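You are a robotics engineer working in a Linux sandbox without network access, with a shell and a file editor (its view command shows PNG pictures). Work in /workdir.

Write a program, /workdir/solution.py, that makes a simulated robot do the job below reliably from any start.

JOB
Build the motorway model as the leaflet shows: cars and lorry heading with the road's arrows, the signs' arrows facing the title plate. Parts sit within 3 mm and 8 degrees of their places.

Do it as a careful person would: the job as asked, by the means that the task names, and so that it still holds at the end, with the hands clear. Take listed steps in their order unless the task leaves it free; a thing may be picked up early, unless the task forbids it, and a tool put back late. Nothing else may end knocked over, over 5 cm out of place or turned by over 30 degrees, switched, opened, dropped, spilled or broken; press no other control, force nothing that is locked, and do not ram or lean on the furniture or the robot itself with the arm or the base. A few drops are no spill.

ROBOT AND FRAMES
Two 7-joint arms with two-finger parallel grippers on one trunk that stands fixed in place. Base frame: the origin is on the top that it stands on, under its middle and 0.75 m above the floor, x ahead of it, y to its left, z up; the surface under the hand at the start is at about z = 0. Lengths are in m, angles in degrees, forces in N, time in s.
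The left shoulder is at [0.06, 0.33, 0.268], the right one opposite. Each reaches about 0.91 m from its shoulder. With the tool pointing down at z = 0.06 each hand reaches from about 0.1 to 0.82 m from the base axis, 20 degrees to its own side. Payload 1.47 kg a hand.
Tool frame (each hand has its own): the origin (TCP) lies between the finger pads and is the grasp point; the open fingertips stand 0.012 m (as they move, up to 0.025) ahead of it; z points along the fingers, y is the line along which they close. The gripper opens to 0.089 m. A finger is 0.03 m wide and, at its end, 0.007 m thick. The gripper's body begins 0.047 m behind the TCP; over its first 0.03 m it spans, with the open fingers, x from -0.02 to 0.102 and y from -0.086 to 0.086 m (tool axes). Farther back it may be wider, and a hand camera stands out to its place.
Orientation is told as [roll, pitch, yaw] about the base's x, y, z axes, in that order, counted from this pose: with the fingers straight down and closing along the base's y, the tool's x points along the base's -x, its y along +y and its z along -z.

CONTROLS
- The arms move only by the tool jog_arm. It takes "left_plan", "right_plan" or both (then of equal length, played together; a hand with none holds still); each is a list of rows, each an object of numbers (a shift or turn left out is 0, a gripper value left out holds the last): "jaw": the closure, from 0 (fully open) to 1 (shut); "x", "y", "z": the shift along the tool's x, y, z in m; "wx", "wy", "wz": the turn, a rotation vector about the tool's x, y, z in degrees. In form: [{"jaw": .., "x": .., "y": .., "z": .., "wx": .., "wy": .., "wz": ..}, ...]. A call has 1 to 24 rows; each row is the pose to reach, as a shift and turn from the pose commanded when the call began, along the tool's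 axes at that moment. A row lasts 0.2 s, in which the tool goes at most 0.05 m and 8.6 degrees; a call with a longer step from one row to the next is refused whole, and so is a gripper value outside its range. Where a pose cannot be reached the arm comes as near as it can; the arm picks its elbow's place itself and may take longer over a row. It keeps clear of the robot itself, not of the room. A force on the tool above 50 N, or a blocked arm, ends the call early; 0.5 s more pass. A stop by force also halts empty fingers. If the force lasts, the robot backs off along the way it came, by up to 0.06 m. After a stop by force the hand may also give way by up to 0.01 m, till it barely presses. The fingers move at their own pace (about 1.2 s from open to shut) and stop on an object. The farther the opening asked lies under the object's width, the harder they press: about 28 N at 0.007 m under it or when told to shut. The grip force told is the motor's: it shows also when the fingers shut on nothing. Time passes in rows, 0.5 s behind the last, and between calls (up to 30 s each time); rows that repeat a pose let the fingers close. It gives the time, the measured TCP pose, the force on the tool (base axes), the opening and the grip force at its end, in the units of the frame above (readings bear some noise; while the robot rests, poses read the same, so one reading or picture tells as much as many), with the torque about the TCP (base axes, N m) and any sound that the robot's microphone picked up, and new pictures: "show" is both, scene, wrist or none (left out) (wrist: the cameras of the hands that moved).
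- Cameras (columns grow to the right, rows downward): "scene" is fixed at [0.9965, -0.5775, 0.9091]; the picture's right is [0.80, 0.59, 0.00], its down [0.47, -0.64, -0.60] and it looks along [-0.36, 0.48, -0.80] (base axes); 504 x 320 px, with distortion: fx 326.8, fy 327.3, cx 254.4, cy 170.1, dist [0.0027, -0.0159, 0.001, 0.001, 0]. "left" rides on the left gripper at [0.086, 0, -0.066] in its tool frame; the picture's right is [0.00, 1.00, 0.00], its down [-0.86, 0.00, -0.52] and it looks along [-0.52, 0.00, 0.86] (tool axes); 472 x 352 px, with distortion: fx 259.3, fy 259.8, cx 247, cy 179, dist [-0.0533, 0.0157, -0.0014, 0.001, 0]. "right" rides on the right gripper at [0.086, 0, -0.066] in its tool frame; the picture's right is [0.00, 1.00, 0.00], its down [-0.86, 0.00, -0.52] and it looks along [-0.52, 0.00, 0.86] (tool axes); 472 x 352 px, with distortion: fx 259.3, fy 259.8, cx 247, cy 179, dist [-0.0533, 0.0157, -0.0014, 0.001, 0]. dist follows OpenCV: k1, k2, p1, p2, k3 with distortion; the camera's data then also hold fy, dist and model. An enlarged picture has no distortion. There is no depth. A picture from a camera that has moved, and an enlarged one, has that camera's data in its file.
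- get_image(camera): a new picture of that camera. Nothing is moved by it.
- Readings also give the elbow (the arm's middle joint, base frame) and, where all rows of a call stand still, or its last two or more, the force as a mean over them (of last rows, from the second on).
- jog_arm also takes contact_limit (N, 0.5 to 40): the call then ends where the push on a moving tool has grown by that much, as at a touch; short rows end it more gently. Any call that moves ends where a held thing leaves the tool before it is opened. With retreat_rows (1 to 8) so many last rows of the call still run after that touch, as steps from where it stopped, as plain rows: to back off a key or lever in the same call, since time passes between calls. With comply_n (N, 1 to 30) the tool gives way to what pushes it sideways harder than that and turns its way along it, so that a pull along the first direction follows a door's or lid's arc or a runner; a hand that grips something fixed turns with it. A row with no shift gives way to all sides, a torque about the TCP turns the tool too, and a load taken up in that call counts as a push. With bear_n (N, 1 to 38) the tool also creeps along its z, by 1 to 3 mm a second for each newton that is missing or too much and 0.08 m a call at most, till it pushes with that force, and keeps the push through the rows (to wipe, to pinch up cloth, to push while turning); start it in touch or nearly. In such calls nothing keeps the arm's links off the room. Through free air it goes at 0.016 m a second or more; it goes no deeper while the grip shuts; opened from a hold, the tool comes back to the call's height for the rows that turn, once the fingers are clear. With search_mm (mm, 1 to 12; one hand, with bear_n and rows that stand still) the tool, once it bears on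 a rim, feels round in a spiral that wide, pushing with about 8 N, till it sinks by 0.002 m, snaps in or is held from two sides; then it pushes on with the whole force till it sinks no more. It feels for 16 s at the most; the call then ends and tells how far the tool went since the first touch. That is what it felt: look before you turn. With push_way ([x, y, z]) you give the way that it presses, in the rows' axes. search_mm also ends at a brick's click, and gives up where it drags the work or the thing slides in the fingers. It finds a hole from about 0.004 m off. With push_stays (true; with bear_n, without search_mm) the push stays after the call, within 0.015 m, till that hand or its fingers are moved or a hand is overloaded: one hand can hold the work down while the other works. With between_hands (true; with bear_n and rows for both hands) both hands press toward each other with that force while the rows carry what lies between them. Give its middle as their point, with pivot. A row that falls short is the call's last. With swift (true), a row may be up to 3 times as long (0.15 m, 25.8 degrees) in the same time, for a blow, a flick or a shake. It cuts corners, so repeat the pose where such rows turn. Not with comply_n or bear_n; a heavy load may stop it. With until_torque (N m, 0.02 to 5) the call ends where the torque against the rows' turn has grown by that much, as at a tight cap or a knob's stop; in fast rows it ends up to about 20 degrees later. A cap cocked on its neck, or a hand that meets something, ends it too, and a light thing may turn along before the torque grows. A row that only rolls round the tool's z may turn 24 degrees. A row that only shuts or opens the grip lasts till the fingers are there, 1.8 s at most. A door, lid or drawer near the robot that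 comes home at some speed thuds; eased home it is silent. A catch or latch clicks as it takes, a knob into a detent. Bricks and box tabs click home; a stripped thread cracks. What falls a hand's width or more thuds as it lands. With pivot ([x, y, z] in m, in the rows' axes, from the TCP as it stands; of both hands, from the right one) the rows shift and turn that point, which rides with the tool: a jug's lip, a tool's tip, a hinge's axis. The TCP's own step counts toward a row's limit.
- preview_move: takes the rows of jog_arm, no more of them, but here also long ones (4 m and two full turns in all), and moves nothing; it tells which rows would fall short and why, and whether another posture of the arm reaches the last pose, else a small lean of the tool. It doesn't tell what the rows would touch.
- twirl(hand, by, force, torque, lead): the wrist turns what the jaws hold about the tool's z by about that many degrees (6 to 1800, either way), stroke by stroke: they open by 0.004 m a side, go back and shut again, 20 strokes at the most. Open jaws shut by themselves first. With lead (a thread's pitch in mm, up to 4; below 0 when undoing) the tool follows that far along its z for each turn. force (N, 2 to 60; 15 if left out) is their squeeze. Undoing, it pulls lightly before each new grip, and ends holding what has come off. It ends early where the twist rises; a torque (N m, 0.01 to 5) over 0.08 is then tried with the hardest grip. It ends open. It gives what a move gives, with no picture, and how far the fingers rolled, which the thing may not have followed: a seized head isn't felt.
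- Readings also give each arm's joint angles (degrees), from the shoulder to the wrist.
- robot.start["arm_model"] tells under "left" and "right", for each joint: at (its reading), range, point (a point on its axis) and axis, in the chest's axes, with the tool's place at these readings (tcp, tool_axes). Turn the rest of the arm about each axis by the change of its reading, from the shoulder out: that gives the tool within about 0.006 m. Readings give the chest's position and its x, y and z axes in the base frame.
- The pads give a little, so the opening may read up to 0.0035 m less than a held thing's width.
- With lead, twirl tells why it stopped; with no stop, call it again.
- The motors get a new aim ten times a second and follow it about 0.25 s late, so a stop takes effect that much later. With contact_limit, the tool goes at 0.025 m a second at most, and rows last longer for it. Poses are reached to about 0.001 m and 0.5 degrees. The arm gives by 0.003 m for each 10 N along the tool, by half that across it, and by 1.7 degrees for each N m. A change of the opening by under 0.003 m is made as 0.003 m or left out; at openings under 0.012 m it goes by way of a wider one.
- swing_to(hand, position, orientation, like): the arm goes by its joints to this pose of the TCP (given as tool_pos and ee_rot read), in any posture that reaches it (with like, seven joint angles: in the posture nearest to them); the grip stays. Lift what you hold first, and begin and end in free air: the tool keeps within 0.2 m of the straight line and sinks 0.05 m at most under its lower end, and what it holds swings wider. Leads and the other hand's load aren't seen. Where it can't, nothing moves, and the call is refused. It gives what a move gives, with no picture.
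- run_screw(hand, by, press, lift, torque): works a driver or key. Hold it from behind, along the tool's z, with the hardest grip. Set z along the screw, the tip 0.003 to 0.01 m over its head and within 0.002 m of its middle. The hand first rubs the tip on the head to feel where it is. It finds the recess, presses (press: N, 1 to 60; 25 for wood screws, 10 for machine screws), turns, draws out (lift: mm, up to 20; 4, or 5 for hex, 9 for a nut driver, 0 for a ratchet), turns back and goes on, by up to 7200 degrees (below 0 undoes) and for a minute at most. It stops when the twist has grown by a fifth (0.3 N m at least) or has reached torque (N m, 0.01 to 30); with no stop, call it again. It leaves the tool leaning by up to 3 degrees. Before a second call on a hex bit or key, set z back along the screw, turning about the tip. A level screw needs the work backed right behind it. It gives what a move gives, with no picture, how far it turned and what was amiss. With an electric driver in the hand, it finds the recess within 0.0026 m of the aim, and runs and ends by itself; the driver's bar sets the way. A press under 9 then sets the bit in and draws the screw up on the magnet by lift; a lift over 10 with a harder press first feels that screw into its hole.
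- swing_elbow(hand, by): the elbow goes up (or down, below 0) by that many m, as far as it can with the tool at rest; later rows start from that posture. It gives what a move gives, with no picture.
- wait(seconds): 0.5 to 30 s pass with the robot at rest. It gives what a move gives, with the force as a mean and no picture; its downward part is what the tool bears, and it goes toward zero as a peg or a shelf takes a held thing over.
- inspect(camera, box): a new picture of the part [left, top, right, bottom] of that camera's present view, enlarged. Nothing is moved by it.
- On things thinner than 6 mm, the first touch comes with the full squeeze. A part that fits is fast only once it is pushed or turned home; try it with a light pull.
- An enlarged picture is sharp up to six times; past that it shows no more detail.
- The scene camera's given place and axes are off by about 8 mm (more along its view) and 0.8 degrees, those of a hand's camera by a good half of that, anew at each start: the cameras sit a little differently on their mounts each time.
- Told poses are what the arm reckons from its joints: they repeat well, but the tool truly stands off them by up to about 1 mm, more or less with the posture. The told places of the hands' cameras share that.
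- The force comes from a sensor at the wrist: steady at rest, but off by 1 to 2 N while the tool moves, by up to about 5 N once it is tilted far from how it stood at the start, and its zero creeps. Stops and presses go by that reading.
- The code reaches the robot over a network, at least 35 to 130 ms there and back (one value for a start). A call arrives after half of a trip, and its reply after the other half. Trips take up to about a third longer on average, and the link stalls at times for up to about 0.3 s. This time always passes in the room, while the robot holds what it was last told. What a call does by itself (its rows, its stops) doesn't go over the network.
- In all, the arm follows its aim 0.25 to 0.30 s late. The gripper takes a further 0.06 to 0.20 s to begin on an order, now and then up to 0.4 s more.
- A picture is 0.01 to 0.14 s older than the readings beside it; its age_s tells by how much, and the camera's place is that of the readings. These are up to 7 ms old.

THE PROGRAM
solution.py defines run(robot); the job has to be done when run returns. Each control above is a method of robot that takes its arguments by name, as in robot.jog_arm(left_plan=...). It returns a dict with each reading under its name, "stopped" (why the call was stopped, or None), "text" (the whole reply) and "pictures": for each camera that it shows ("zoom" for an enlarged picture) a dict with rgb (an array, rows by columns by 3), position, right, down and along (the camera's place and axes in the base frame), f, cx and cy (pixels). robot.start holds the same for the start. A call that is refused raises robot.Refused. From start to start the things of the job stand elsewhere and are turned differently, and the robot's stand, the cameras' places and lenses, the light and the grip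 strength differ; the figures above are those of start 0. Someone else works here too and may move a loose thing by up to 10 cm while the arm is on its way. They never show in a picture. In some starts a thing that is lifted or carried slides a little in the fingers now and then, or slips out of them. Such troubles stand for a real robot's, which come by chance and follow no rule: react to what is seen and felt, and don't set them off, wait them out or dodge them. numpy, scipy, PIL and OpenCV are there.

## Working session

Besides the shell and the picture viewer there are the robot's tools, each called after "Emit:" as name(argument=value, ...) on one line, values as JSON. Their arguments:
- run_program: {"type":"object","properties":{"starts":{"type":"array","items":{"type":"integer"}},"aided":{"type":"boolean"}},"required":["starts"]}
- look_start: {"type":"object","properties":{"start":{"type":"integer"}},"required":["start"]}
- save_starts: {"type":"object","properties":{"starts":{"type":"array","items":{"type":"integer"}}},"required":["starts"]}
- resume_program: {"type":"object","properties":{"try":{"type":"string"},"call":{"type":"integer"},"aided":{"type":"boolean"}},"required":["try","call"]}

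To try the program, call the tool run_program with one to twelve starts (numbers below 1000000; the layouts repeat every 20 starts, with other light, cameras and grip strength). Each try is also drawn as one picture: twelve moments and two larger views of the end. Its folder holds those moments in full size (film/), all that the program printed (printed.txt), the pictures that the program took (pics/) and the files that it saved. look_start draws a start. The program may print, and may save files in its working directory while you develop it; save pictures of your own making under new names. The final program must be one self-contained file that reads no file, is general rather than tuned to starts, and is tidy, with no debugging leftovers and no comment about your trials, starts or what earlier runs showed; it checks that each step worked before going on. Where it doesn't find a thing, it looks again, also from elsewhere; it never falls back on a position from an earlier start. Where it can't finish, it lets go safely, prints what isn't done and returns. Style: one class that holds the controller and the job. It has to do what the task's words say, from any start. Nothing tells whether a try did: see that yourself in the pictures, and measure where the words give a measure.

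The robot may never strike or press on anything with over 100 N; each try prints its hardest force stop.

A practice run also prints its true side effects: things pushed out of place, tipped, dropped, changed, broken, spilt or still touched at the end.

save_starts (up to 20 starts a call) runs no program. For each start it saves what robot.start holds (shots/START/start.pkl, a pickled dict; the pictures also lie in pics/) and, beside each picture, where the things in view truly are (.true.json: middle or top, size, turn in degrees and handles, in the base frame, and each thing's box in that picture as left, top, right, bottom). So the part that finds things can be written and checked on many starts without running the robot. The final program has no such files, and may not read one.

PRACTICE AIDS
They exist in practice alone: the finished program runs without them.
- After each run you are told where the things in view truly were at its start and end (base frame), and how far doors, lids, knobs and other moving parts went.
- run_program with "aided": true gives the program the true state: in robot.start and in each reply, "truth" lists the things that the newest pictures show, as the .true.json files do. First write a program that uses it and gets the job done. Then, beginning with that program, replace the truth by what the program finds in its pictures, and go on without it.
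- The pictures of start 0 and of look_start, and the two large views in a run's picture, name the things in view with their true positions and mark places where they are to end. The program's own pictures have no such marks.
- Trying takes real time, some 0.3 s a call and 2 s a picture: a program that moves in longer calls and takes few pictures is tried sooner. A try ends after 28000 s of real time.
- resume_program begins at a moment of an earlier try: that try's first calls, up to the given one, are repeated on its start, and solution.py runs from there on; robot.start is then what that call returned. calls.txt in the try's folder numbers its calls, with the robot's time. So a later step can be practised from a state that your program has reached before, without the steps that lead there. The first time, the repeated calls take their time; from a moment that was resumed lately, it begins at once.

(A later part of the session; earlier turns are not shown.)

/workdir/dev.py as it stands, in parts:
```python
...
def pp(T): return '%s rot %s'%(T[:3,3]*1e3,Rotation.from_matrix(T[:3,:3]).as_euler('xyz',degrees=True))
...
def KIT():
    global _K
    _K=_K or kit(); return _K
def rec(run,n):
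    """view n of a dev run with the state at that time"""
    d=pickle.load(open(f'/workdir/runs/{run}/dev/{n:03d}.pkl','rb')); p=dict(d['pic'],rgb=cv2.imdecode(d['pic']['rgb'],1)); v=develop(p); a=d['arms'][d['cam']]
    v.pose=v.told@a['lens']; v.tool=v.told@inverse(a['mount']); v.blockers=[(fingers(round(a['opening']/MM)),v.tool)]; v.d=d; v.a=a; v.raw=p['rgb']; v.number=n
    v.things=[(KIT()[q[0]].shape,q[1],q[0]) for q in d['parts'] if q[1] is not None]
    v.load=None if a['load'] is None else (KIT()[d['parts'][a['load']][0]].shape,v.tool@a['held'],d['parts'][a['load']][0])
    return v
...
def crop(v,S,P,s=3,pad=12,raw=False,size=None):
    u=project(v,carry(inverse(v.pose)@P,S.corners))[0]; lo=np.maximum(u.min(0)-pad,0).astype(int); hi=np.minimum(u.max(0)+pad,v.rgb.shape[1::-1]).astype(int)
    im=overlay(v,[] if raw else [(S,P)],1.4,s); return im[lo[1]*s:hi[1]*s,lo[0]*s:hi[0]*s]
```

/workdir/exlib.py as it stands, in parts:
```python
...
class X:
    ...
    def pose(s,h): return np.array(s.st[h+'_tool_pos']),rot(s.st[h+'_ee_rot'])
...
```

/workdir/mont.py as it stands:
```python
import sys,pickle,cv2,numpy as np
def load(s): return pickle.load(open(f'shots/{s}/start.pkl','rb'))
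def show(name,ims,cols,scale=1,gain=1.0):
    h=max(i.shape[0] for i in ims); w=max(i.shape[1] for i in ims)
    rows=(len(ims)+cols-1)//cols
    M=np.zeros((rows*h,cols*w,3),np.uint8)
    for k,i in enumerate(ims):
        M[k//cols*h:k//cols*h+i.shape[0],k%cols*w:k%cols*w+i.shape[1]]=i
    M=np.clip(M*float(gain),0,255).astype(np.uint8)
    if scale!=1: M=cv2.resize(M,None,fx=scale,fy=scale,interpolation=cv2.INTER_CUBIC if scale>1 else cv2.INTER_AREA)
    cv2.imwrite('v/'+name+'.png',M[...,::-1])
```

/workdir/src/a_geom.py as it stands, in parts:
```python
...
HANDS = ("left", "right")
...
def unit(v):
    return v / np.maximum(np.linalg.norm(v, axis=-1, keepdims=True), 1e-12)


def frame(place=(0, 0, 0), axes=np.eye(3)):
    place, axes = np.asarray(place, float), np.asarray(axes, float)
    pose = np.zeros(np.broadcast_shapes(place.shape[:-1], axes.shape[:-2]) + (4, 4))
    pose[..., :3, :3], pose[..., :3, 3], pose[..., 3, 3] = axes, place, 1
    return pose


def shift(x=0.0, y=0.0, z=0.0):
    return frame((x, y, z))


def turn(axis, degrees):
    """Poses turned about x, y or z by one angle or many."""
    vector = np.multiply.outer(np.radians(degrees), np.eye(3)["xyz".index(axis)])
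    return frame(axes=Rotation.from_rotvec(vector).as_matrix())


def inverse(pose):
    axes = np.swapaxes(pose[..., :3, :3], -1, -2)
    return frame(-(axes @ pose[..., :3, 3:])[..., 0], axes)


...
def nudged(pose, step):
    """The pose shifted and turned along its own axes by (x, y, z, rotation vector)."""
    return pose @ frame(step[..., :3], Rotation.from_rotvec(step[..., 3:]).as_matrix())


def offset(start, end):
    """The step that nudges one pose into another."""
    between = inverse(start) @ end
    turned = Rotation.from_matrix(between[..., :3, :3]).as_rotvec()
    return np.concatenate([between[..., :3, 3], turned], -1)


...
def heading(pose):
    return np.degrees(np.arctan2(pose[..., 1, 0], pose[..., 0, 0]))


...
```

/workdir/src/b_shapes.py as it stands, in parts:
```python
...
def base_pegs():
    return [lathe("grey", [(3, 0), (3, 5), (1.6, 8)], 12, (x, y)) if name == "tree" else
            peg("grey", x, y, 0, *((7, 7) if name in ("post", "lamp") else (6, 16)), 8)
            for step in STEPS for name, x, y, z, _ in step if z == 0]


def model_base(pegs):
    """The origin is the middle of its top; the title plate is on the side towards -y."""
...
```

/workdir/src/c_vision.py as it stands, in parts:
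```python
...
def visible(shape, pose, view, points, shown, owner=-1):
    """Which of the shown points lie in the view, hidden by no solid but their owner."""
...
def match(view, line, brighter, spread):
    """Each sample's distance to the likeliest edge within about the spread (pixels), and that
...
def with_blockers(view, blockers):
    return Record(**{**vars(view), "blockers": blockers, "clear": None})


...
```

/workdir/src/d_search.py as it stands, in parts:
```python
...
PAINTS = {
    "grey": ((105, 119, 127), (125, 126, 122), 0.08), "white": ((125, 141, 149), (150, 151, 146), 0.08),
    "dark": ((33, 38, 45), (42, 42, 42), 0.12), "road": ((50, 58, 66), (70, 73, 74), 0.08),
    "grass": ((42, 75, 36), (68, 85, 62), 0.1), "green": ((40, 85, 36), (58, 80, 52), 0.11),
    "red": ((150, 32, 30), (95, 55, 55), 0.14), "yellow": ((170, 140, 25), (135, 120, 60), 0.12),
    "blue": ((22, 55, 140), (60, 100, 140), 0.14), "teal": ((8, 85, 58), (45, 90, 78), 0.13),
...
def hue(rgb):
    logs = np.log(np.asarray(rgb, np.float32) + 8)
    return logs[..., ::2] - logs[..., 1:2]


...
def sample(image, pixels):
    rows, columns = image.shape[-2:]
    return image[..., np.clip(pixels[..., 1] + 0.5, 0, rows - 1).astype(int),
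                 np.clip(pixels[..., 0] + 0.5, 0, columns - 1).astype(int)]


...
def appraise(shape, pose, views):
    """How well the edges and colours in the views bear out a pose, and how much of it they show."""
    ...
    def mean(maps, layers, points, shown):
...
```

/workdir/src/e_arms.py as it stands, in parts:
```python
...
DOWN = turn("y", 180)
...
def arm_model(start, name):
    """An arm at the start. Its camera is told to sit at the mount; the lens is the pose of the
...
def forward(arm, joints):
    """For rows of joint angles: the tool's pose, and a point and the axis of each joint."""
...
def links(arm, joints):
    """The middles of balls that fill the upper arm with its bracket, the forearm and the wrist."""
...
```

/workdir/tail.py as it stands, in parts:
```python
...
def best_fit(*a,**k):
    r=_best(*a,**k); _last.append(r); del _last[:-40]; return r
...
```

View /workdir/v/a.png

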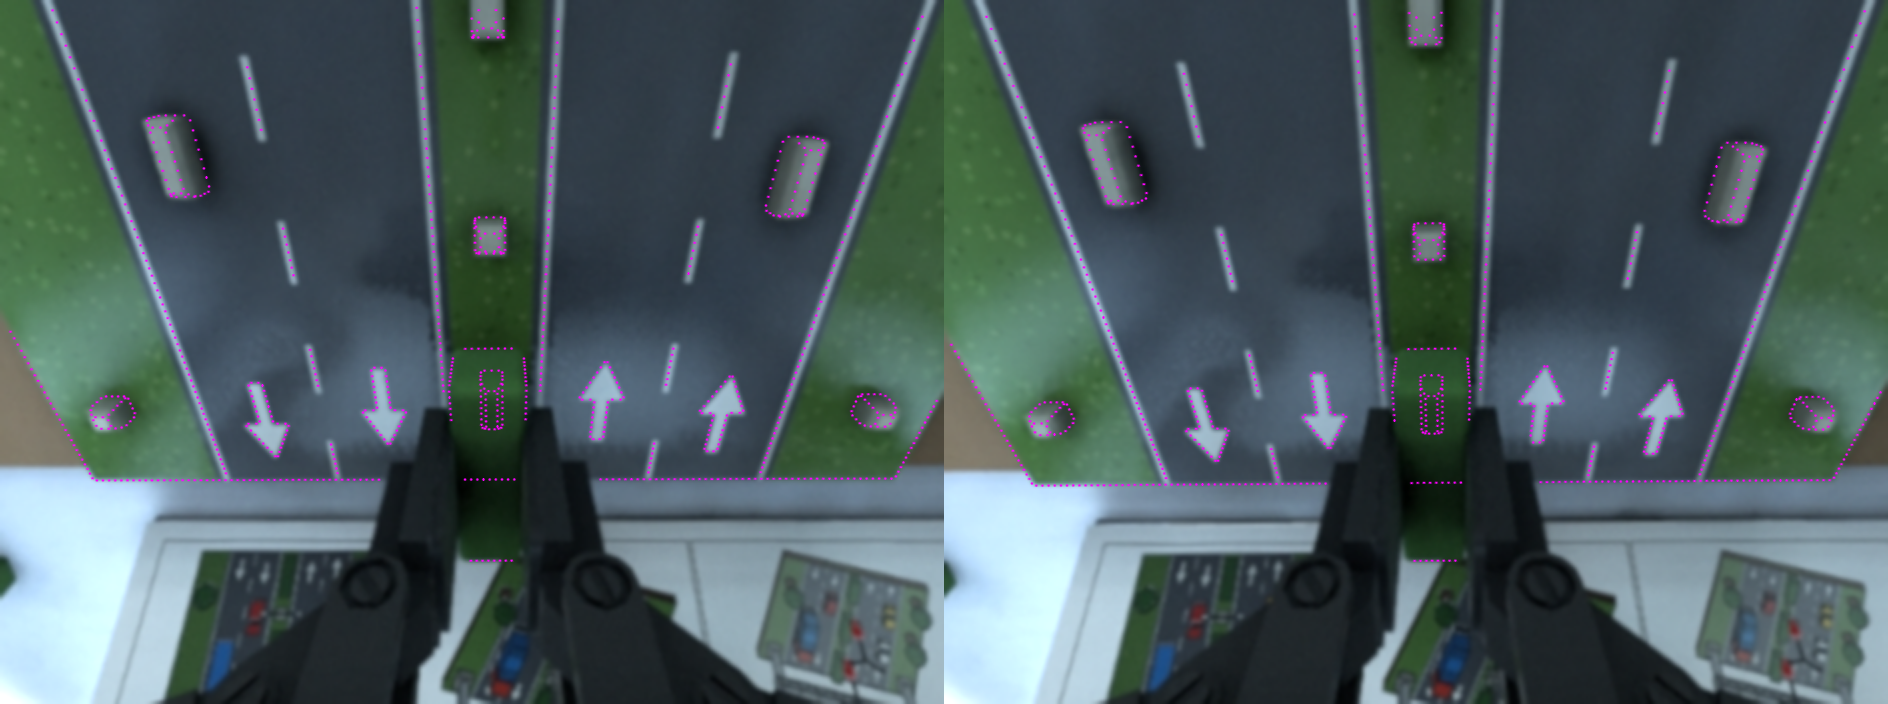

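```bash
cd /workdir; cat > t1.py <<'E'
from dev import *
for run in ('009_start20','009_start23'):
    st=pickle.load(open(f'runs/{run}/dev/start.pkl','rb'))
    for h in HANDS:
        a=arm_model(st,h); R=frame(st[h+'_tool_pos'],Rotation.from_euler('xyz',st[h+'_ee_rot'],degrees=True).as_matrix())@DOWN
        o=offset(R,a.tool); print(run,h,'model vs reading',o[:3]*1e3,np.degrees(o[3:]),'mount',pp(a.mount))
    for n in list(range(1,14))+list(range(35,80,3)):
        v=rec(run,n); o=offset(v.a['pose'],v.tool); print(n,v.d['cam'],'tool axes',o[:3]*1e3,np.degrees(o[3:]),'base axes',(v.tool-v.a['pose'])[:3,3]*1e3, np.round(v.tool[:3,3]*1e3),round(heading(v.tool)))
E
python3 t1.py
```

```text
009_start20 left model vs reading [-0.15   0.348  0.2  ] [0.023 0.023 0.048] mount [ 85.776  -0.597 -65.565] rot [-31.174  -0.041  89.977]
009_start20 right model vs reading [ 0.098 -0.046  0.2  ] [-0.    -0.04  -0.052] mount [ 86.655   0.224 -67.461] rot [-31.157  -0.036  90.   ]
1 right tool axes [-0.435 -0.309  0.302] [-0.045 -0.011 -0.035] base axes [-0.443  0.31  -0.289] [320. -26. 431.] 0
2 right tool axes [-0.727  0.071 -0.065] [-0.046  0.039 -0.046] base axes [0.276 0.622 0.273] [ 435. -107.  182.] -120
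3 right tool axes [-0.408 -0.412 -0.22 ] [-0.012 -0.048 -0.014] base axes [-0.195 -0.488  0.329] [451.  81. 182.] 120
4 right tool axes [ 0.701 -0.195  0.359] [ 0.003 -0.049 -0.016] base axes [-0.694  0.421  0.014] [533. -30. 203.] 135
5 right tool axes [-0.421 -0.379 -0.041] [-0.093  0.031 -0.017] base axes [-0.421  0.378  0.056] [553.   1. 201.] 0
6 left tool axes [ 1.015 -0.055 -0.001] [-0.046  0.099 -0.032] base axes [-0.438 -0.868 -0.296] [453. -84. 182.] -120
7 left tool axes [ 0.727 -0.152  0.04 ] [ 0.024  0.067 -0.023] base axes [-0.025 -0.677  0.308] [513.  44. 204.] -105
8 left tool axes [0.4   0.681 0.41 ] [-0.001  0.023 -0.032] base axes [ 0.462  0.567 -0.506] [453.  85. 182.] 120
9 left tool axes [0.71  1.405 0.149] [-0.06   0.05  -0.014] base axes [ 1.037 -1.176  0.201] [460. -12. 203.] 15
10 left tool axes [1.365 1.014 0.016] [-0.111  0.036 -0.012] base axes [ 1.365 -1.013 -0.02 ] [642. 358. 249.] 0
11 left tool axes [1.316 0.353 0.352] [-0.016  0.092 -0.044] base axes [-0.352 -1.316 -0.356] [563. 160. 248.] -90
12 left tool axes [1.383 0.466 0.245] [-0.005  0.053  0.027] base axes [ 0.285 -1.431 -0.244] [392. 230. 242.] -60
13 left tool axes [ 0.878 -0.213  0.043] [ 0.002  0.017 -0.032] base axes [-0.654 -0.623 -0.041] [584. 110. 249.] -150
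35 left tool axes [ 0.864  1.053 -0.156] [-0.087  0.011  0.003] base axes [ 1.271 -0.484 -0.178] [530. 379. 158.] 30
38 left tool axes [1.153 0.934 0.13 ] [-0.12   0.111  0.031] base axes [ 1.148 -0.94  -0.13 ] [407.  -1.  66.] 0
41 left tool axes [ 0.027  0.985 -0.017] [-0.093 -0.054 -0.04 ] base axes [0.967 0.191 0.017] [439. 334. 100.] 100
44 left tool axes [0.987 1.399 0.307] [-0.103  0.091  0.005] base axes [ 0.987 -1.402 -0.292] [510.  -1.  72.] 0
47 left tool axes [ 1.211  1.099 -0.138] [-0.084  0.029 -0.009] base axes [ 1.199 -1.112  0.144] [600.   2.  71.] -1
50 left tool axes [1.563 0.426 0.031] [-0.08   0.048 -0.006] base axes [-0.094 -1.618 -0.038] [610. 178.  99.] -78
53 left tool axes [-0.031  1.254 -0.068] [-0.079  0.012 -0.03 ] base axes [1.107 0.589 0.066] [589. 327. 100.] 119
56 left tool axes [0.76  0.104 0.335] [-0.006  0.105 -0.023] base axes [-0.316 -0.771 -0.082] [709.  80. 185.] -105
59 left tool axes [0.747 1.391 0.183] [-0.089  0.076 -0.018] base axes [ 1.103 -1.143  0.057] [692.  60. 185.] 15
62 left tool axes [ 1.026  0.931 -0.1  ] [-0.096  0.063  0.016] base axes [ 1.025 -0.933  0.092] [580. 398.  96.] 0
65 left tool axes [1.152 1.129 0.131] [-0.147  0.086  0.05 ] base axes [ 1.153 -1.127 -0.143] [527. 218.  95.] 0
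68 left tool axes [ 0.225 -0.044 -0.569] [-0.044 -0.006  0.072] base axes [0.274 0.109 0.537] [516. 232.  74.] -151
71 left tool axes [1.282 1.278 0.235] [-0.111  0.009 -0.036] base axes [ 1.272 -1.29  -0.219] [551.  34.  63.] 0
74 left tool axes [1.72  0.55  0.116] [-0.028  0.073  0.029] base axes [ 0.751 -1.55  -0.557] [481. 487.  97.] -46
77 left tool axes [ 1.552  1.303 -0.138] [-0.144  0.08   0.014] base axes [ 1.536 -1.301 -0.27 ] [493.  69.  73.] 0
009_start23 left model vs reading [-0.023 -0.132 -0.   ] [ 0.026 -0.011 -0.023] mount [ 86.41   -0.448 -65.718] rot [-31.148   0.05   90.029]
009_start23 right model vs reading [0.032 0.072 0.   ] [ 0.048 -0.029 -0.006] mount [ 86.334   0.497 -67.143] rot [-31.172   0.053  90.013]
1 right tool axes [-0.097 -1.068  0.066] [0.077 0.013 0.018] base axes [-0.097  1.068 -0.062] [355.  15. 431.] 0
2 left tool axes [-0.023  0.114 -0.032] [-0.021  0.02  -0.041] base axes [0.03  0.113 0.026] [508.  15. 209.] 180
3 left tool axes [0.305 0.352 0.023] [-0.019 -0.069  0.034] base axes [-0.412 -0.18   0.122] [512.  48. 203.] -105
4 left tool axes [-0.385  0.295  0.184] [ 0.026  0.045 -0.004] base axes [ 0.175 -0.484 -0.064] [527.  94. 182.] 75
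5 left tool axes [-0.108  0.836 -0.296] [0.119 0.021 0.036] base axes [-0.233 -0.836  0.211] [457.   0. 204.] 0
6 right tool axes [ 0.497 -0.051  0.399] [0.016 0.033 0.011] base axes [-0.568  0.267 -0.118] [540. -22. 203.] 150
7 right tool axes [-0.455 -0.588  0.145] [ 0.085 -0.009  0.029] base axes [ 0.69   0.312 -0.008] [478. -92. 182.] -105
8 right tool axes [ 0.221 -0.277  0.039] [-0.012  0.132  0.013] base axes [-0.276  0.201 -0.102] [502.  98. 182.] 90
9 right tool axes [ 0.275 -0.915  0.286] [0.117 0.061 0.051] base axes [ 0.376  0.915 -0.127] [458.   1. 204.] 0
10 right tool axes [ 0.413 -0.717  0.004] [ 0.076  0.041 -0.036] base axes [-0.716  0.416 -0.005] [ 502. -189.  249.] 90
11 right tool axes [ 0.469 -0.485 -0.083] [0.011 0.117 0.027] base axes [-0.484  0.47   0.081] [ 562. -129.  249.] 90
12 right tool axes [ 0.543 -0.275  0.411] [0.019 0.079 0.014] base axes [-0.273  0.543 -0.412] [ 352. -339.  243.] 90
13 right tool axes [ 0.463 -0.658  0.167] [0.042 0.083 0.018] base axes [-0.656  0.465 -0.168] [ 652. -339.  249.] 90
35 left tool axes [0.507 0.691 0.081] [ 0.091 -0.022  0.038] base axes [-0.342 -0.785 -0.084] [601. 352. 249.] -60
38 left tool axes [ 0.524  0.514 -0.069] [ 0.038 -0.058 -0.038] base axes [-0.513 -0.525  0.069] [562. 281. 249.] -90
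41 left tool axes [ 0.057  0.744 -0.026] [ 0.052 -0.029 -0.069] base axes [-0.744 -0.058  0.026] [502.  11. 265.] -90
44 left tool axes [0.235 0.394 0.107] [ 0.058  0.025 -0.02 ] base axes [ 0.233 -0.395 -0.107] [521. 420. 249.] 0
47 left tool axes [ 0.153 -0.073  0.07 ] [ 0.003 -0.032  0.002] base axes [-0.153 -0.073 -0.07 ] [364.  90. 265.] 180
50 right tool axes [ 0.659 -0.621  0.017] [ 0.046  0.084 -0.037] base axes [-0.208  0.881 -0.016] [ 602. -352.  249.] 60
53 right tool axes [ 0.48  -0.414  0.186] [ 0.037  0.096 -0.047] base axes [-0.623 -0.119 -0.186] [ 495. -380.  249.] 150
56 left tool axes [0.142 0.656 0.051] [ 0.146  0.055 -0.019] base axes [ 0.138 -0.656 -0.051] [469. -70.  70.] 0
59 left tool axes [-0.008  0.729  0.08 ] [ 0.154  0.055 -0.043] base axes [ 0.018 -0.729 -0.08 ] [463. -70.  73.] -1
62 left tool axes [-0.416  0.43  -0.084] [ 0.072  0.079 -0.033] base axes [ 0.43  -0.366 -0.214] [403. 169.  56.] 90
65 left tool axes [0.645 0.684 0.061] [ 0.115  0.02  -0.074] base axes [ 0.573 -0.683 -0.302] [505. 169. 157.] 0
68 left tool axes [0.027 0.103 0.124] [-0.016 -0.06  -0.05 ] base axes [-0.035  0.102 -0.123] [468. -71.  63.] -177
71 left tool axes [ 0.323  0.829 -0.1  ] [ 0.105  0.045 -0.077] base axes [ 0.336 -0.829 -0.029] [518. -73. 130.] 0
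74 left tool axes [-0.084  0.887  0.209] [ 0.145 -0.001 -0.001] base axes [-0.036 -0.889 -0.213] [553. -68.  63.] 3
77 left tool axes [ 0.314  0.132 -0.214] [ 0.088 -0.078  0.015] base axes [-0.356 -0.169  0.081] [ 481. -141.  175.] -135
```

```bash
cd /workdir; cat > t1.py <<'E'
from dev import *
from scipy.optimize import least_squares
B=model_base(base_pegs())
for run,last in (('009_start20',37),('009_start23',26)):
    rows=[]
    for n in range(2,last+1):
        v=rec(run,n); P=shift(.502,0,.022)@turn('z',90)
        if v.load: v.blockers.append(v.load[:2])
        f=best_fit(B,[P],[v],4,1,(3,2,1,.5,.4))
        if f.support>.7 and f.count>500: rows.append((v,f))
    for h in HANDS:
        R=[(v,f) for v,f in rows if v.d['cam']==h]
        for mode in ('camera','reading'):
            def res(x,show=False):
                out=[]
                for v,f in R:
                    told=v.told if mode=='camera' else v.a['pose']@v.a['mount']
                    seen=nudged(told,x[:6])@inverse(v.pose)@f.pose
                    o=offset(shift(.502+x[6],x[7],.022)@turn('z',90),seen); out.append(np.r_[o[:3]*1e3,np.degrees(o[3:])*3])
                    if show: print('    ',v.number,out[-1][:3],out[-1][3:]/3)
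                return np.concatenate(out)
            r=least_squares(res,np.zeros(8),x_scale=1e-3); e=res(r.x).reshape(-1,6)
            print(run,h,mode,len(R),'rms',np.sqrt((e**2).mean(0)),'lens',r.x[:3]*1e3,'base',r.x[6:]*1e3)
E
python3 t1.py
```

```text
009_start20 left camera 8 rms [0.154 0.339 0.387 0.419 0.771 0.138] lens [ 2.711  2.185 -6.764] base [ 0.51  -0.404]
009_start20 left reading 8 rms [0.227 0.176 0.338 0.413 0.673 0.167] lens [ 3.244  1.682 -7.163] base [0.065 0.233]
009_start20 right camera 9 rms [0.378 0.288 0.253 0.333 0.698 0.16 ] lens [-0.173 -2.51   8.34 ] base [-0.163  0.698]
009_start20 right reading 9 rms [0.379 0.108 0.276 0.311 0.806 0.149] lens [-0.388 -2.203  8.524] base [-0.023  0.597]
009_start23 left camera 7 rms [0.618 0.237 0.47  0.354 0.849 0.115] lens [-4.732  1.152  1.813] base [0.03  0.033]
009_start23 left reading 7 rms [0.551 0.225 0.41  0.373 0.851 0.111] lens [-4.253  1.387  1.896] base [0.028 0.256]
009_start23 right camera 6 rms [0.172 0.188 0.166 0.454 0.61  0.108] lens [-0.14  -0.656  0.083] base [0.675 0.699]
009_start23 right reading 6 rms [0.125 0.113 0.122 0.393 0.534 0.091] lens [-0.639 -0.596  0.122] base [0.489 0.098]
```

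```bash
cd /workdir; cat > t1.py <<'E'
from dev import *
K=KIT(); ims=[]
def cr(run,n,name,P,s=3):
    v=rec(run,n); S=K[name].shape
    a=crop(v,S,P,s,22); b=crop(v,S,P,s,22,raw=True); return [a,b]
d=rec('009_start20',79).d; P=[q[1] for q in d['parts'] if q[0]=='container'][0]; print(pp(P))
for n in (53,50,79,159): ims+=cr('009_start20',n,'container',P)
d=rec('009_start23',34).d; P=[q[1] for q in d['parts'] if q[0]=='white car'][0]; print(pp(P))
for n in (22,19,34,55): ims+=cr('009_start23',n,'white car',P,4)
show('a',ims,4)
E
python3 t1.py; grep -B6 -A1 "^594 " runs/009_start20/dev_calls.txt | cut -c1-400
```

```text
[721.902 283.875  11.305] rot [-132.499   89.731   32.573]
[603.907 454.03    0.145] rot [-0.018  0.024 87.066]
588 t784.5 r2322+4.6 swing_to right {'hand': 'right', 'position': [0.424, -0.481, 0.243], 'orientation': [-0.0, -0.0, -0.0], 'like': [-22.54, -15.018, 0.0, 130.028, -0.003, 64.992, 157.486]} -> [0.4229, -0.481, 0.243] [0.1, -0.1, 0.0] F [0.4, 0.0, -0.5] M [-0.01, 0.07, -0.01] w 0.0887 0.1 q [-23.0, -15.2, 0.2, 130.3, 0.2, 64.9, 157.2]  
589 t785.6 r2326+2.1 wait right {'seconds': 0.5} -> [0.4229, -0.481, 0.243] [0.1, -0.1, 0.0] F [0.2, 0.0, -0.5] M [0.0, 0.04, -0.01] w 0.0887 0.0 q [-23.0, -15.2, 0.2, 130.2, 0.2, 64.9, 157.2]  
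590 r2329+1.4 inspect right picture 146
591 t787.4 r2330+3.5 swing_to right {'hand': 'right', 'position': [0.463, -0.248, 0.249], 'orientation': [-0.0, 0.0, 60.0], 'like': [11.388, -11.883, 0.0, 126.05, -0.003, 65.835, 131.414]} -> [0.4617, -0.248, 0.2491] [0.2, 0.3, 60.2] F [0.2, 0.3, -0.1] M [-0.06, 0.04, 0.0] w 0.0887 0.1 q [10.3, -11.9, 1.2, 126.0, 0.2, 66.2, 131.2]  
592 t788.4 r2334+1.9 wait right {'seconds': 0.5} -> [0.4624, -0.249, 0.2489] [0.2, 0.2, 60.0] F [0.3, 0.1, -0.3] M [-0.02, 0.06, 0.0] w 0.0887 0.0 q [10.2, -11.8, 1.1, 126.0, 0.2, 66.1, 131.2]  
593 r2335+12.9 inspect right picture 147
594 t791.6 r2348+5.2 swing_to right {'hand': 'right', 'position': [0.164, -0.52, 0.243], 'orientation': [-0.0, 0.0, 30.0], 'like': [-25.31, -61.797, -25.0, 154.796, -21.959, 84.985, 114.309]} -> [0.2296, -0.5127, 0.2661] [-0.8, 1.4, 35.3] F [0.4, -0.1, -0.4] M [0.0, 0.07, 0.0] w 0.0887 0.1 q [-23.1, -49.8, -16.3, 148.5, -14.2, 80.1, 113.3] STOP stopped (right hand): the arm was blocked (forearm on
     TEXT the right forearm leant on something, up to 227 N | hardest press of base, trunk or arm so far: 227 N | stops so far: 1 | stopped (right hand): the arm was blocked (forearm on something outside); the commanded pose is now the measured one
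```

View /workdir/v/a.png

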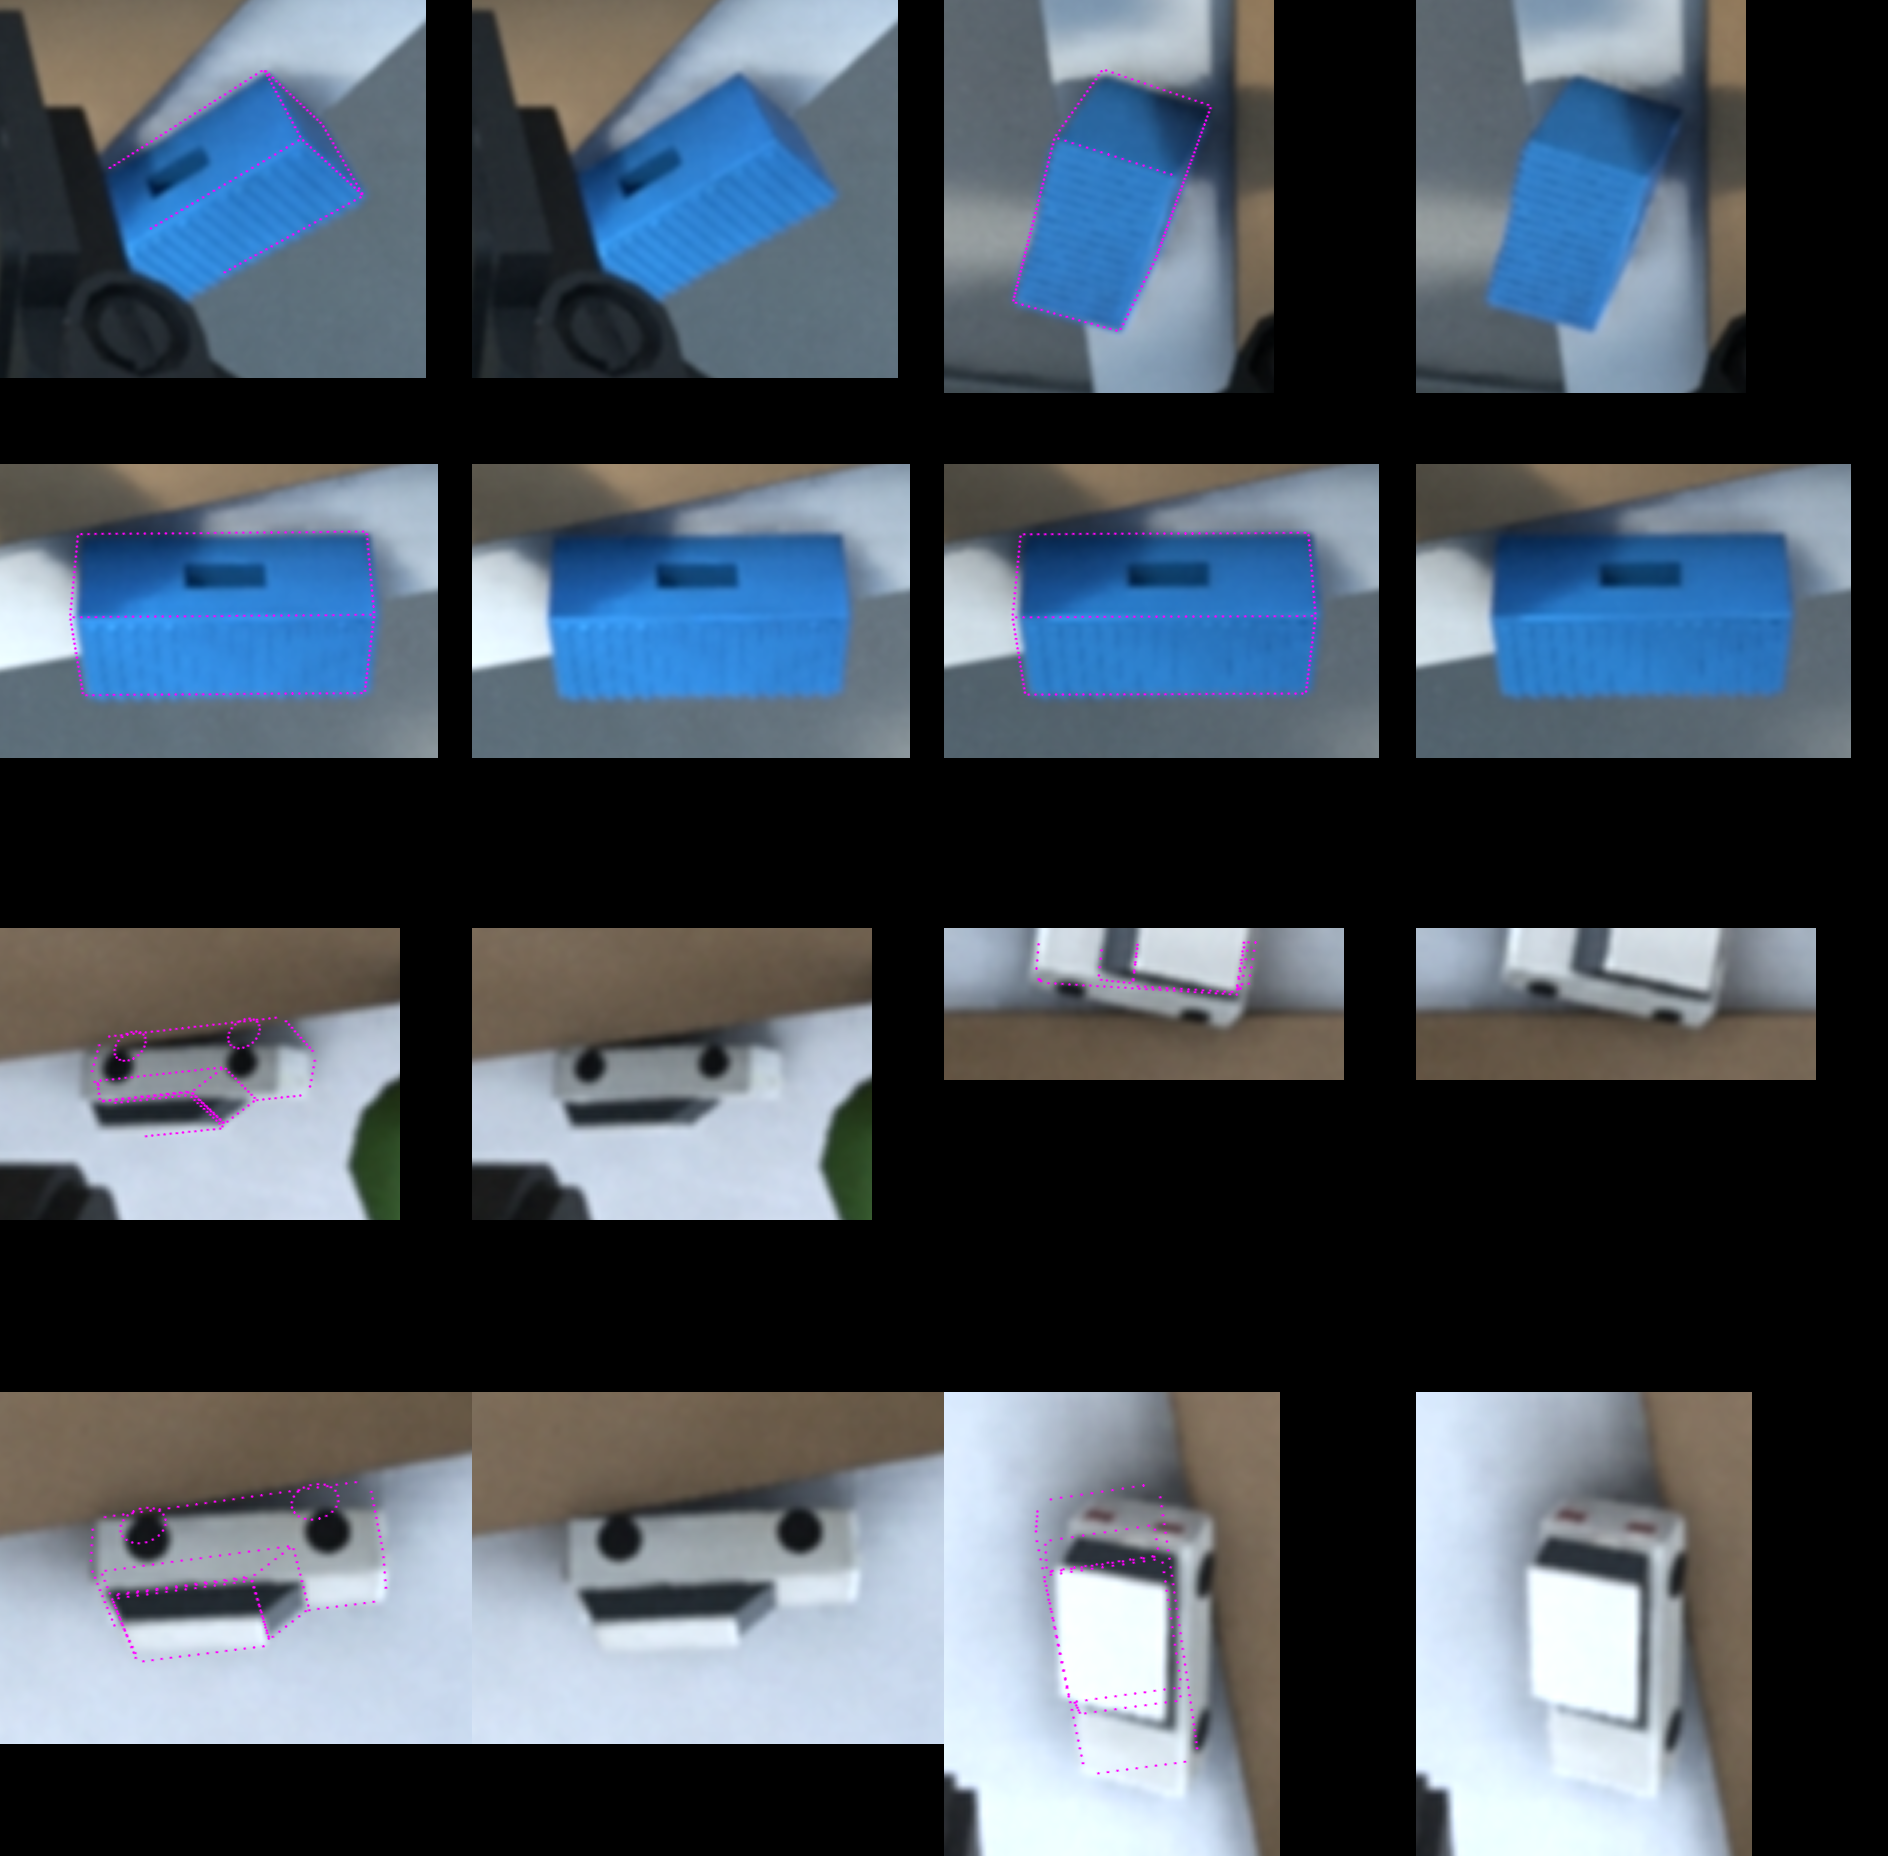

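```bash
cd /workdir; grep " find 21" runs/009_start2*/printed.txt; cat > t1.py <<'E'
from dev import *
import re
st=pickle.load(open('runs/009_start20/dev/start.pkl','rb')); A={h:arm_model(st,h) for h in HANDS}
q=np.radians([[-23.1,-49.8,-16.3,148.5,-14.2,80.1,113.3]]); a=A['right']
print(forward(a,q)[1][0]); L=links(a,q)[0]; print(L[L[:,0].argmin()])
for run in glob.glob('runs/00[79]*/dev_calls.txt'):
    out=[]
    for l in open(run):
        m=re.match(r'(\d+) t.*? (left|right) .* q (\[.*?\])',l)
        if m:
            L=links(A[m[2]],np.radians([eval(m[3])]))[0][16:]; out.append((L[:,0].min(),int(m[1]),m[2],L[L[:,0].argmin()],m[3]))
    out.sort(key=lambda o:o[0]); print(run); 
    for o in out[:12:2]: print('  ',o)
from mont import load
for k in range(20):
    s=load(k); print(k,[np.round(links(arm_model(s,h),np.radians([s[h+'_joint angles']]))[0][16:,0].min(),3) for h in HANDS],end='; ')
E
python3 t1.py; ls runs/009_start20/film | head -20
```

```text
runs/009_start20/printed.txt: find 21 views 56s: hedge 438,328,9/0, hedge 383,232,3/0, hedge 304,236,168/0, white car 610,179,-167/0, yellow car 587,326,29/0, red car 705,67,153/89, lorry 459,510,44/0, container -, tree 513,333,0/0, tree 623,241,4/0, tree 626,566,-76/77, post 540,-290,21/0, post 546,-509,68/0, beam 396,-329,94/0, blue sign 522,-409,8/0, green sign 455,-362,12/0, orange sign 457,-177,58/0, lamp 596,-389,168/0, lamp 596,-314,151/0
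runs/009_start23/printed.txt: find 21 views 53s: hedge 440,357,64/0, hedge 365,252,81/0, hedge 444,241,49/0, white car 603,454,87/0, yellow car 579,360,-97/0, red car 494,367,173/0, lorry 280,368,16/0, container 678,377,70/1, tree 532,432,0/0, tree 517,245,6/0, tree 666,158,5/1, post 585,-490,62/0, post 506,-490,80/95, beam 360,-367,40/3, blue sign 496,-322,13/0, green sign 492,-374,89/0, orange sign 649,-187,-122/0, lamp 597,-314,150/0, lamp 597,-390,167/0
[[ 0.06  -0.33   0.268]
 [ 0.06  -0.33   0.268]
 [-0.146 -0.242  0.457]
 [-0.122 -0.268  0.495]
 [ 0.168 -0.466  0.513]
 [ 0.168 -0.466  0.513]
 [ 0.232 -0.508  0.416]]
[-0.146 -0.242  0.457]
runs/009_start23/dev_calls.txt
   (np.float64(-0.12774803522214917), 400, 'left', array([-0.128,  0.36 ,  0.491]), '[9.1, -40.4, -1.6, 165.8, -16.8, 62.0, -57.2]')
   (np.float64(-0.10792625130257921), 52, 'right', array([-0.108, -0.362,  0.506]), '[10.8, -35.7, -24.7, 111.4, -14.2, 100.9, -42.5]')
   (np.float64(-0.10736857648994605), 41, 'right', array([-0.107, -0.422,  0.49 ]), '[28.8, -40.7, -24.9, 146.0, -16.8, 72.6, -75.3]')
   (np.float64(-0.10652094461415568), 182, 'left', array([-0.107,  0.336,  0.509]), '[1.9, -34.6, -0.1, 145.4, -0.2, 69.2, -28.0]')
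   (np.float64(-0.10538018536866967), 7, 'right', array([-0.105, -0.36 ,  0.508]), '[10.2, -35.0, -24.1, 111.3, -14.0, 100.9, 92.3]')
   (np.float64(-0.09280961361758724), 395, 'left', array([-0.093,  0.357,  0.517]), '[9.8, -31.9, -0.2, 168.9, -17.2, 50.7, -52.5]')
runs/007_start3/dev_calls.txt
   (np.float64(-0.16306523191378797), 63, 'right', array([-0.163, -0.335,  0.458]), '[1.4, -49.6, -0.9, 153.7, -0.6, 75.9, -89.0]')
   (np.float64(-0.12249620643528103), 341, 'right', array([-0.122, -0.296,  0.495]), '[-10.5, -39.3, -0.5, 155.0, 5.6, 58.5, -54.0]')
   (np.float64(-0.11337342239238946), 79, 'right', array([-0.113, -0.343,  0.504]), '[4.3, -36.4, -0.8, 145.6, -0.4, 70.7, -86.3]')
   (np.float64(-0.09627434664269863), 42, 'left', array([-0.096,  0.155,  0.443]), '[-48.3, -53.2, 0.7, 155.2, 0.5, 78.0, 132.1]')
   (np.float64(-0.09567309466246665), 101, 'left', array([-0.096,  0.39 ,  0.509]), '[20.9, -34.6, 0.9, 144.5, 0.4, 70.0, 141.6]')
   (np.float64(-0.08319123459249966), 91, 'left', array([-0.083,  0.153,  0.452]), '[-51.1, -51.0, 0.5, 154.3, 0.5, 77.0, 129.1]')
runs/007_start5/dev_calls.txt
   (np.float64(-0.17171927598409026), 79, 'left', array([-0.172,  0.296,  0.444]), '[-8.4, -53.0, 1.6, 157.8, 7.0, 71.1, 125.7]')
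   (np.float64(-0.1642114615118831), 81, 'left', array([-0.164,  0.297,  0.454]), '[-8.4, -50.6, 2.4, 166.6, 8.3, 59.9, 124.2]')
   (np.float64(-0.12221182321178298), 42, 'right', array([-0.122, -0.161,  0.424]), '[-42.8, -57.9, 0.4, 157.1, 0.3, 80.9, 137.3]')
   (np.float64(-0.09556864645902868), 1, 'left', array([-0.096,  0.346,  0.516]), '[5.8, -32.2, -10.6, 120.1, -5.5, 91.5, -147.2]')
   (np.float64(-0.059165603842896014), 44, 'right', array([-0.059, -0.348,  0.535]), '[8.7, -24.3, 1.5, 137.0, 0.9, 67.4, 129.9]')
   (np.float64(-0.044327248215208614), 8, 'right', array([-0.044, -0.221,  0.519]), '[-46.3, -31.0, -1.0, 112.2, -0.4, 98.7, 12.7]')
runs/009_start20/dev_calls.txt
   (np.float64(-0.16720788840364154), 693, 'right', array([-0.167, -0.353,  0.451]), '[5.7, -51.2, -1.1, 154.4, -0.6, 76.7, -85.1]')
   (np.float64(-0.16483755897459018), 696, 'right', array([-0.165, -0.354,  0.454]), '[6.0, -50.5, -1.2, 146.8, -0.7, 83.7, -84.9]')
   (np.float64(-0.161062044100099), 546, 'left', array([-0.161,  0.29 ,  0.456]), '[-10.3, -50.0, 0.1, 153.9, 0.0, 76.1, -100.1]')
   (np.float64(-0.1294882882275466), 527, 'left', array([-0.129,  0.359,  0.49 ]), '[8.7, -40.8, -0.4, 149.1, -0.4, 71.6, -51.6]')
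   (np.float64(-0.11419331934299254), 83, 'right', array([-0.114, -0.343,  0.503]), '[4.3, -36.6, -0.7, 146.7, -0.3, 69.6, -85.9]')
   (np.float64(-0.11363599356804344), 484, 'right', array([-0.114, -0.345,  0.503]), '[4.9, -36.5, -1.3, 146.6, -0.6, 69.9, -85.9]')
0 [np.float64(-0.024), np.float64(0.062)]; 1 [np.float64(0.028), np.float64(-0.007)]; 2 [np.float64(0.005), np.float64(-0.005)]; 3 [np.float64(-0.009), np.float64(-0.009)]; 4 [np.float64(0.065), np.float64(-0.013)]; 5 [np.float64(-0.042), np.float64(0.002)]; 6 [np.float64(0.01), np.float64(-0.048)]; 7 [np.float64(-0.004), np.float64(0.006)]; 8 [np.float64(0.078), np.float64(-0.024)]; 9 [np.float64(0.014), np.float64(0.031)]; 10 [np.float64(-0.004), np.float64(-0.015)]; 11 [np.float64(-0.004), np.float64(-0.0)]; 12 [np.float64(-0.033), np.float64(0.035)]; 13 [np.float64(0.002), np.float64(0.04)]; 14 [np.float64(0.077), np.float64(0.004)]; 15 [np.float64(0.09), np.float64(0.022)]; 16 [np.float64(-0.033), np.float64(0.012)]; 17 [np.float64(0.086), np.float64(-0.12)]; 18 [np.float64(0.074), np.float64(-0.026)]; 19 [np.float64(0.035), np.float64(0.003)]; 00_0s.png
01_33s.png
02_68s.png
03_93s.png
04_170s.png
05_237s.png
06_332s.png
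07_458s.png
08_632s.png
09_741s.png
10_867s.png
11_974s.png
```

View /workdir/runs/009_start20/film.png

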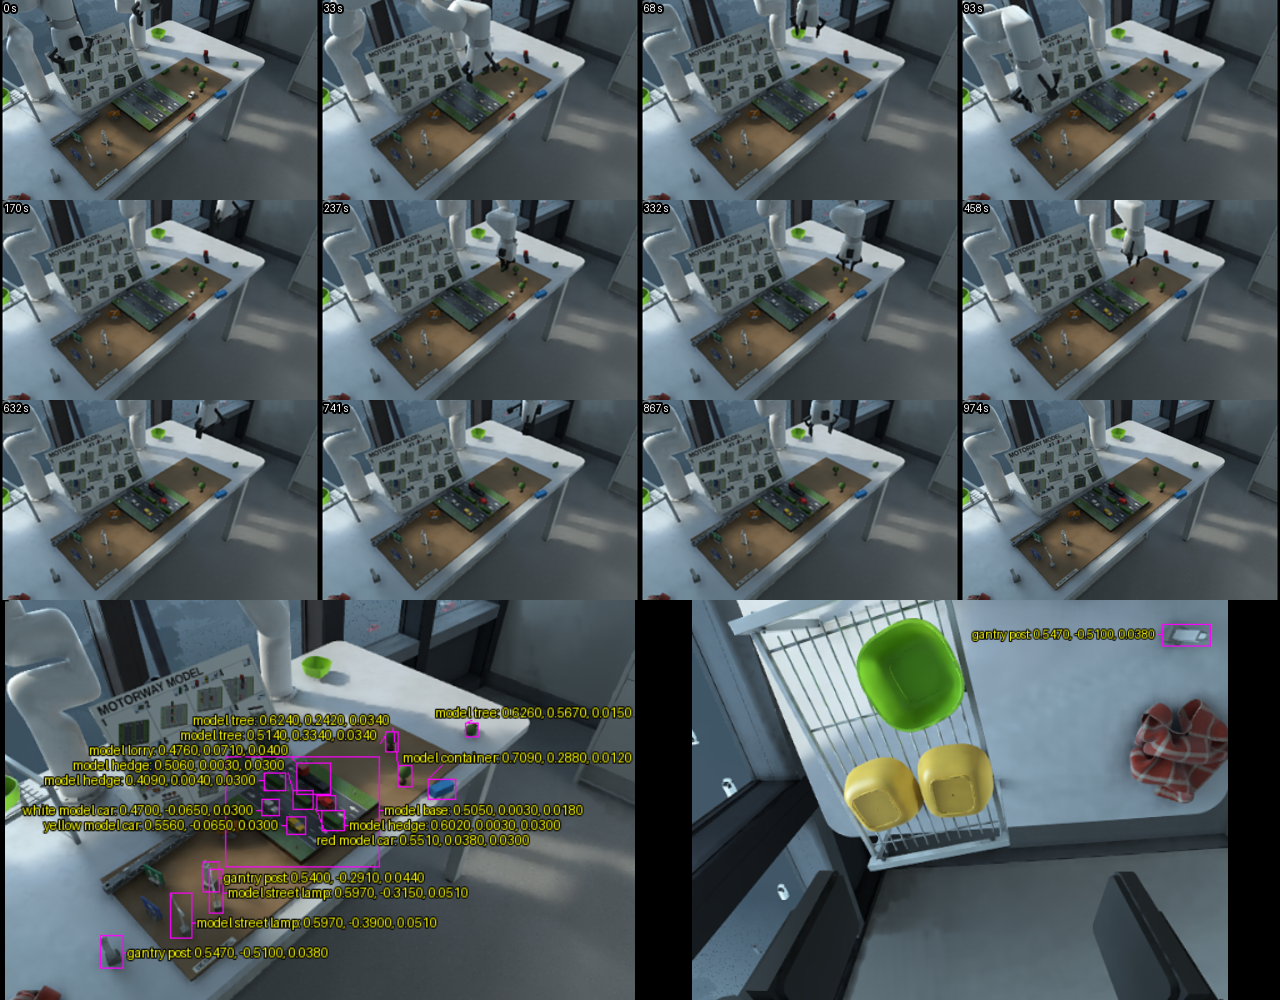

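```bash
cd /workdir; cat > t_col.py <<'E'
from dev import *
import os,collections
D=collections.defaultdict(list)
for run in sys.argv[1:]:
    N=len(glob.glob(f'runs/{run}/dev/[0-9]*.pkl'))
    for n in range(10,min(N,110),2):
        if not os.path.exists(f'runs/{run}/dev/{n:03d}.pkl'): continue
        v=rec(run,n); th=v.things+([v.load] if v.load else [])
        if not th: th=rec(run,min(36,N-1) if run=='009_start20' else 23).things
        for S,P,name in th:
            if np.linalg.norm(P[:3,3]-v.pose[:3,3])>.42: continue
            w=with_blockers(v,v.blockers+[(a,b) for a,b,_ in th if b is not P])
            f=best_fit(S,[P],[w],2,2,(2,1,.6)); a=appraise(S,f.pose,[w])
            if a.edges<.5 or a.share<.6: continue
            sight=unit((inverse(f.pose)@v.pose)[:3,3]-S.skin); keep,px,_=visible(S,f.pose,w,S.skin,(S.normals*sight).sum(1)>.4)
            rgb=np.moveaxis(sample(np.moveaxis(v.rgb,-1,0),px),0,-1)
            for p in np.unique(S.paint[keep]):
                m=S.paint[keep]==p
                if m.sum()>8: D[name,str(p)].append((run,n,rgb[m],a.edges,a.colours))
pickle.dump(dict(D),open('cols_%s.pkl'%sys.argv[1],'wb'))
E
(OMP_NUM_THREADS=1 python3 t_col.py 009_start20 007_start5 &  OMP_NUM_THREADS=1 python3 t_col.py 009_start23 007_start3; wait); cat > t_col2.py <<'E'
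from dev import *
import collections
D=collections.defaultdict(list)
for f in glob.glob('cols_*.pkl'):
    for k,v in pickle.load(open(f,'rb')).items(): D[k]+=v
G=collections.defaultdict(list)
for (name,p),v in D.items(): G[p+('/'+name if p in('blue','green','grey','dark') and (p=='blue' or name in('beam','tree')) else '')]+=v
ims=[]
for p,v in sorted(G.items()):
    im=np.full((360,360,3),255,np.uint8); T=lambda h:tuple(np.round(180+np.array(h)*[95,-95]).astype(int).tolist())
    for x in np.arange(-1.5,1.6,.5): cv2.line(im,T((x,-2)),T((x,2)),(225,225,225)); cv2.line(im,T((-2,x)),T((2,x)),(225,225,225))
    for run,n,rgb,e,c in v:
        col={'009_start20':(255,0,0),'009_start23':(0,150,0),'007_start5':(0,0,255),'007_start3':(200,120,0)}.get(run,(0,0,0))
        for h in hue(rgb[::len(rgb)//12+1]): im[np.clip(T(h)[1],0,359),np.clip(T(h)[0],0,359)]=col
        cv2.circle(im,T(np.median(hue(rgb),0)),2,col,-1)
    P=PAINTS[p.split('/')[0]]; cv2.line(im,T(hue(P[0])),T(hue(P[1])),(0,0,0),2); cv2.circle(im,T(hue(P[0])),int(P[2]*95),(0,0,0))
    cv2.putText(im,'%s n%d c%.2f min%.2f'%(p,len(v),np.mean([x[4] for x in v]),np.percentile([x[4] for x in v],10)),(5,15),0,.5,(0,0,0)); ims.append(im)
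show('a',ims,5)
E
python3 t_col2.py
```

```text
(no output)
```

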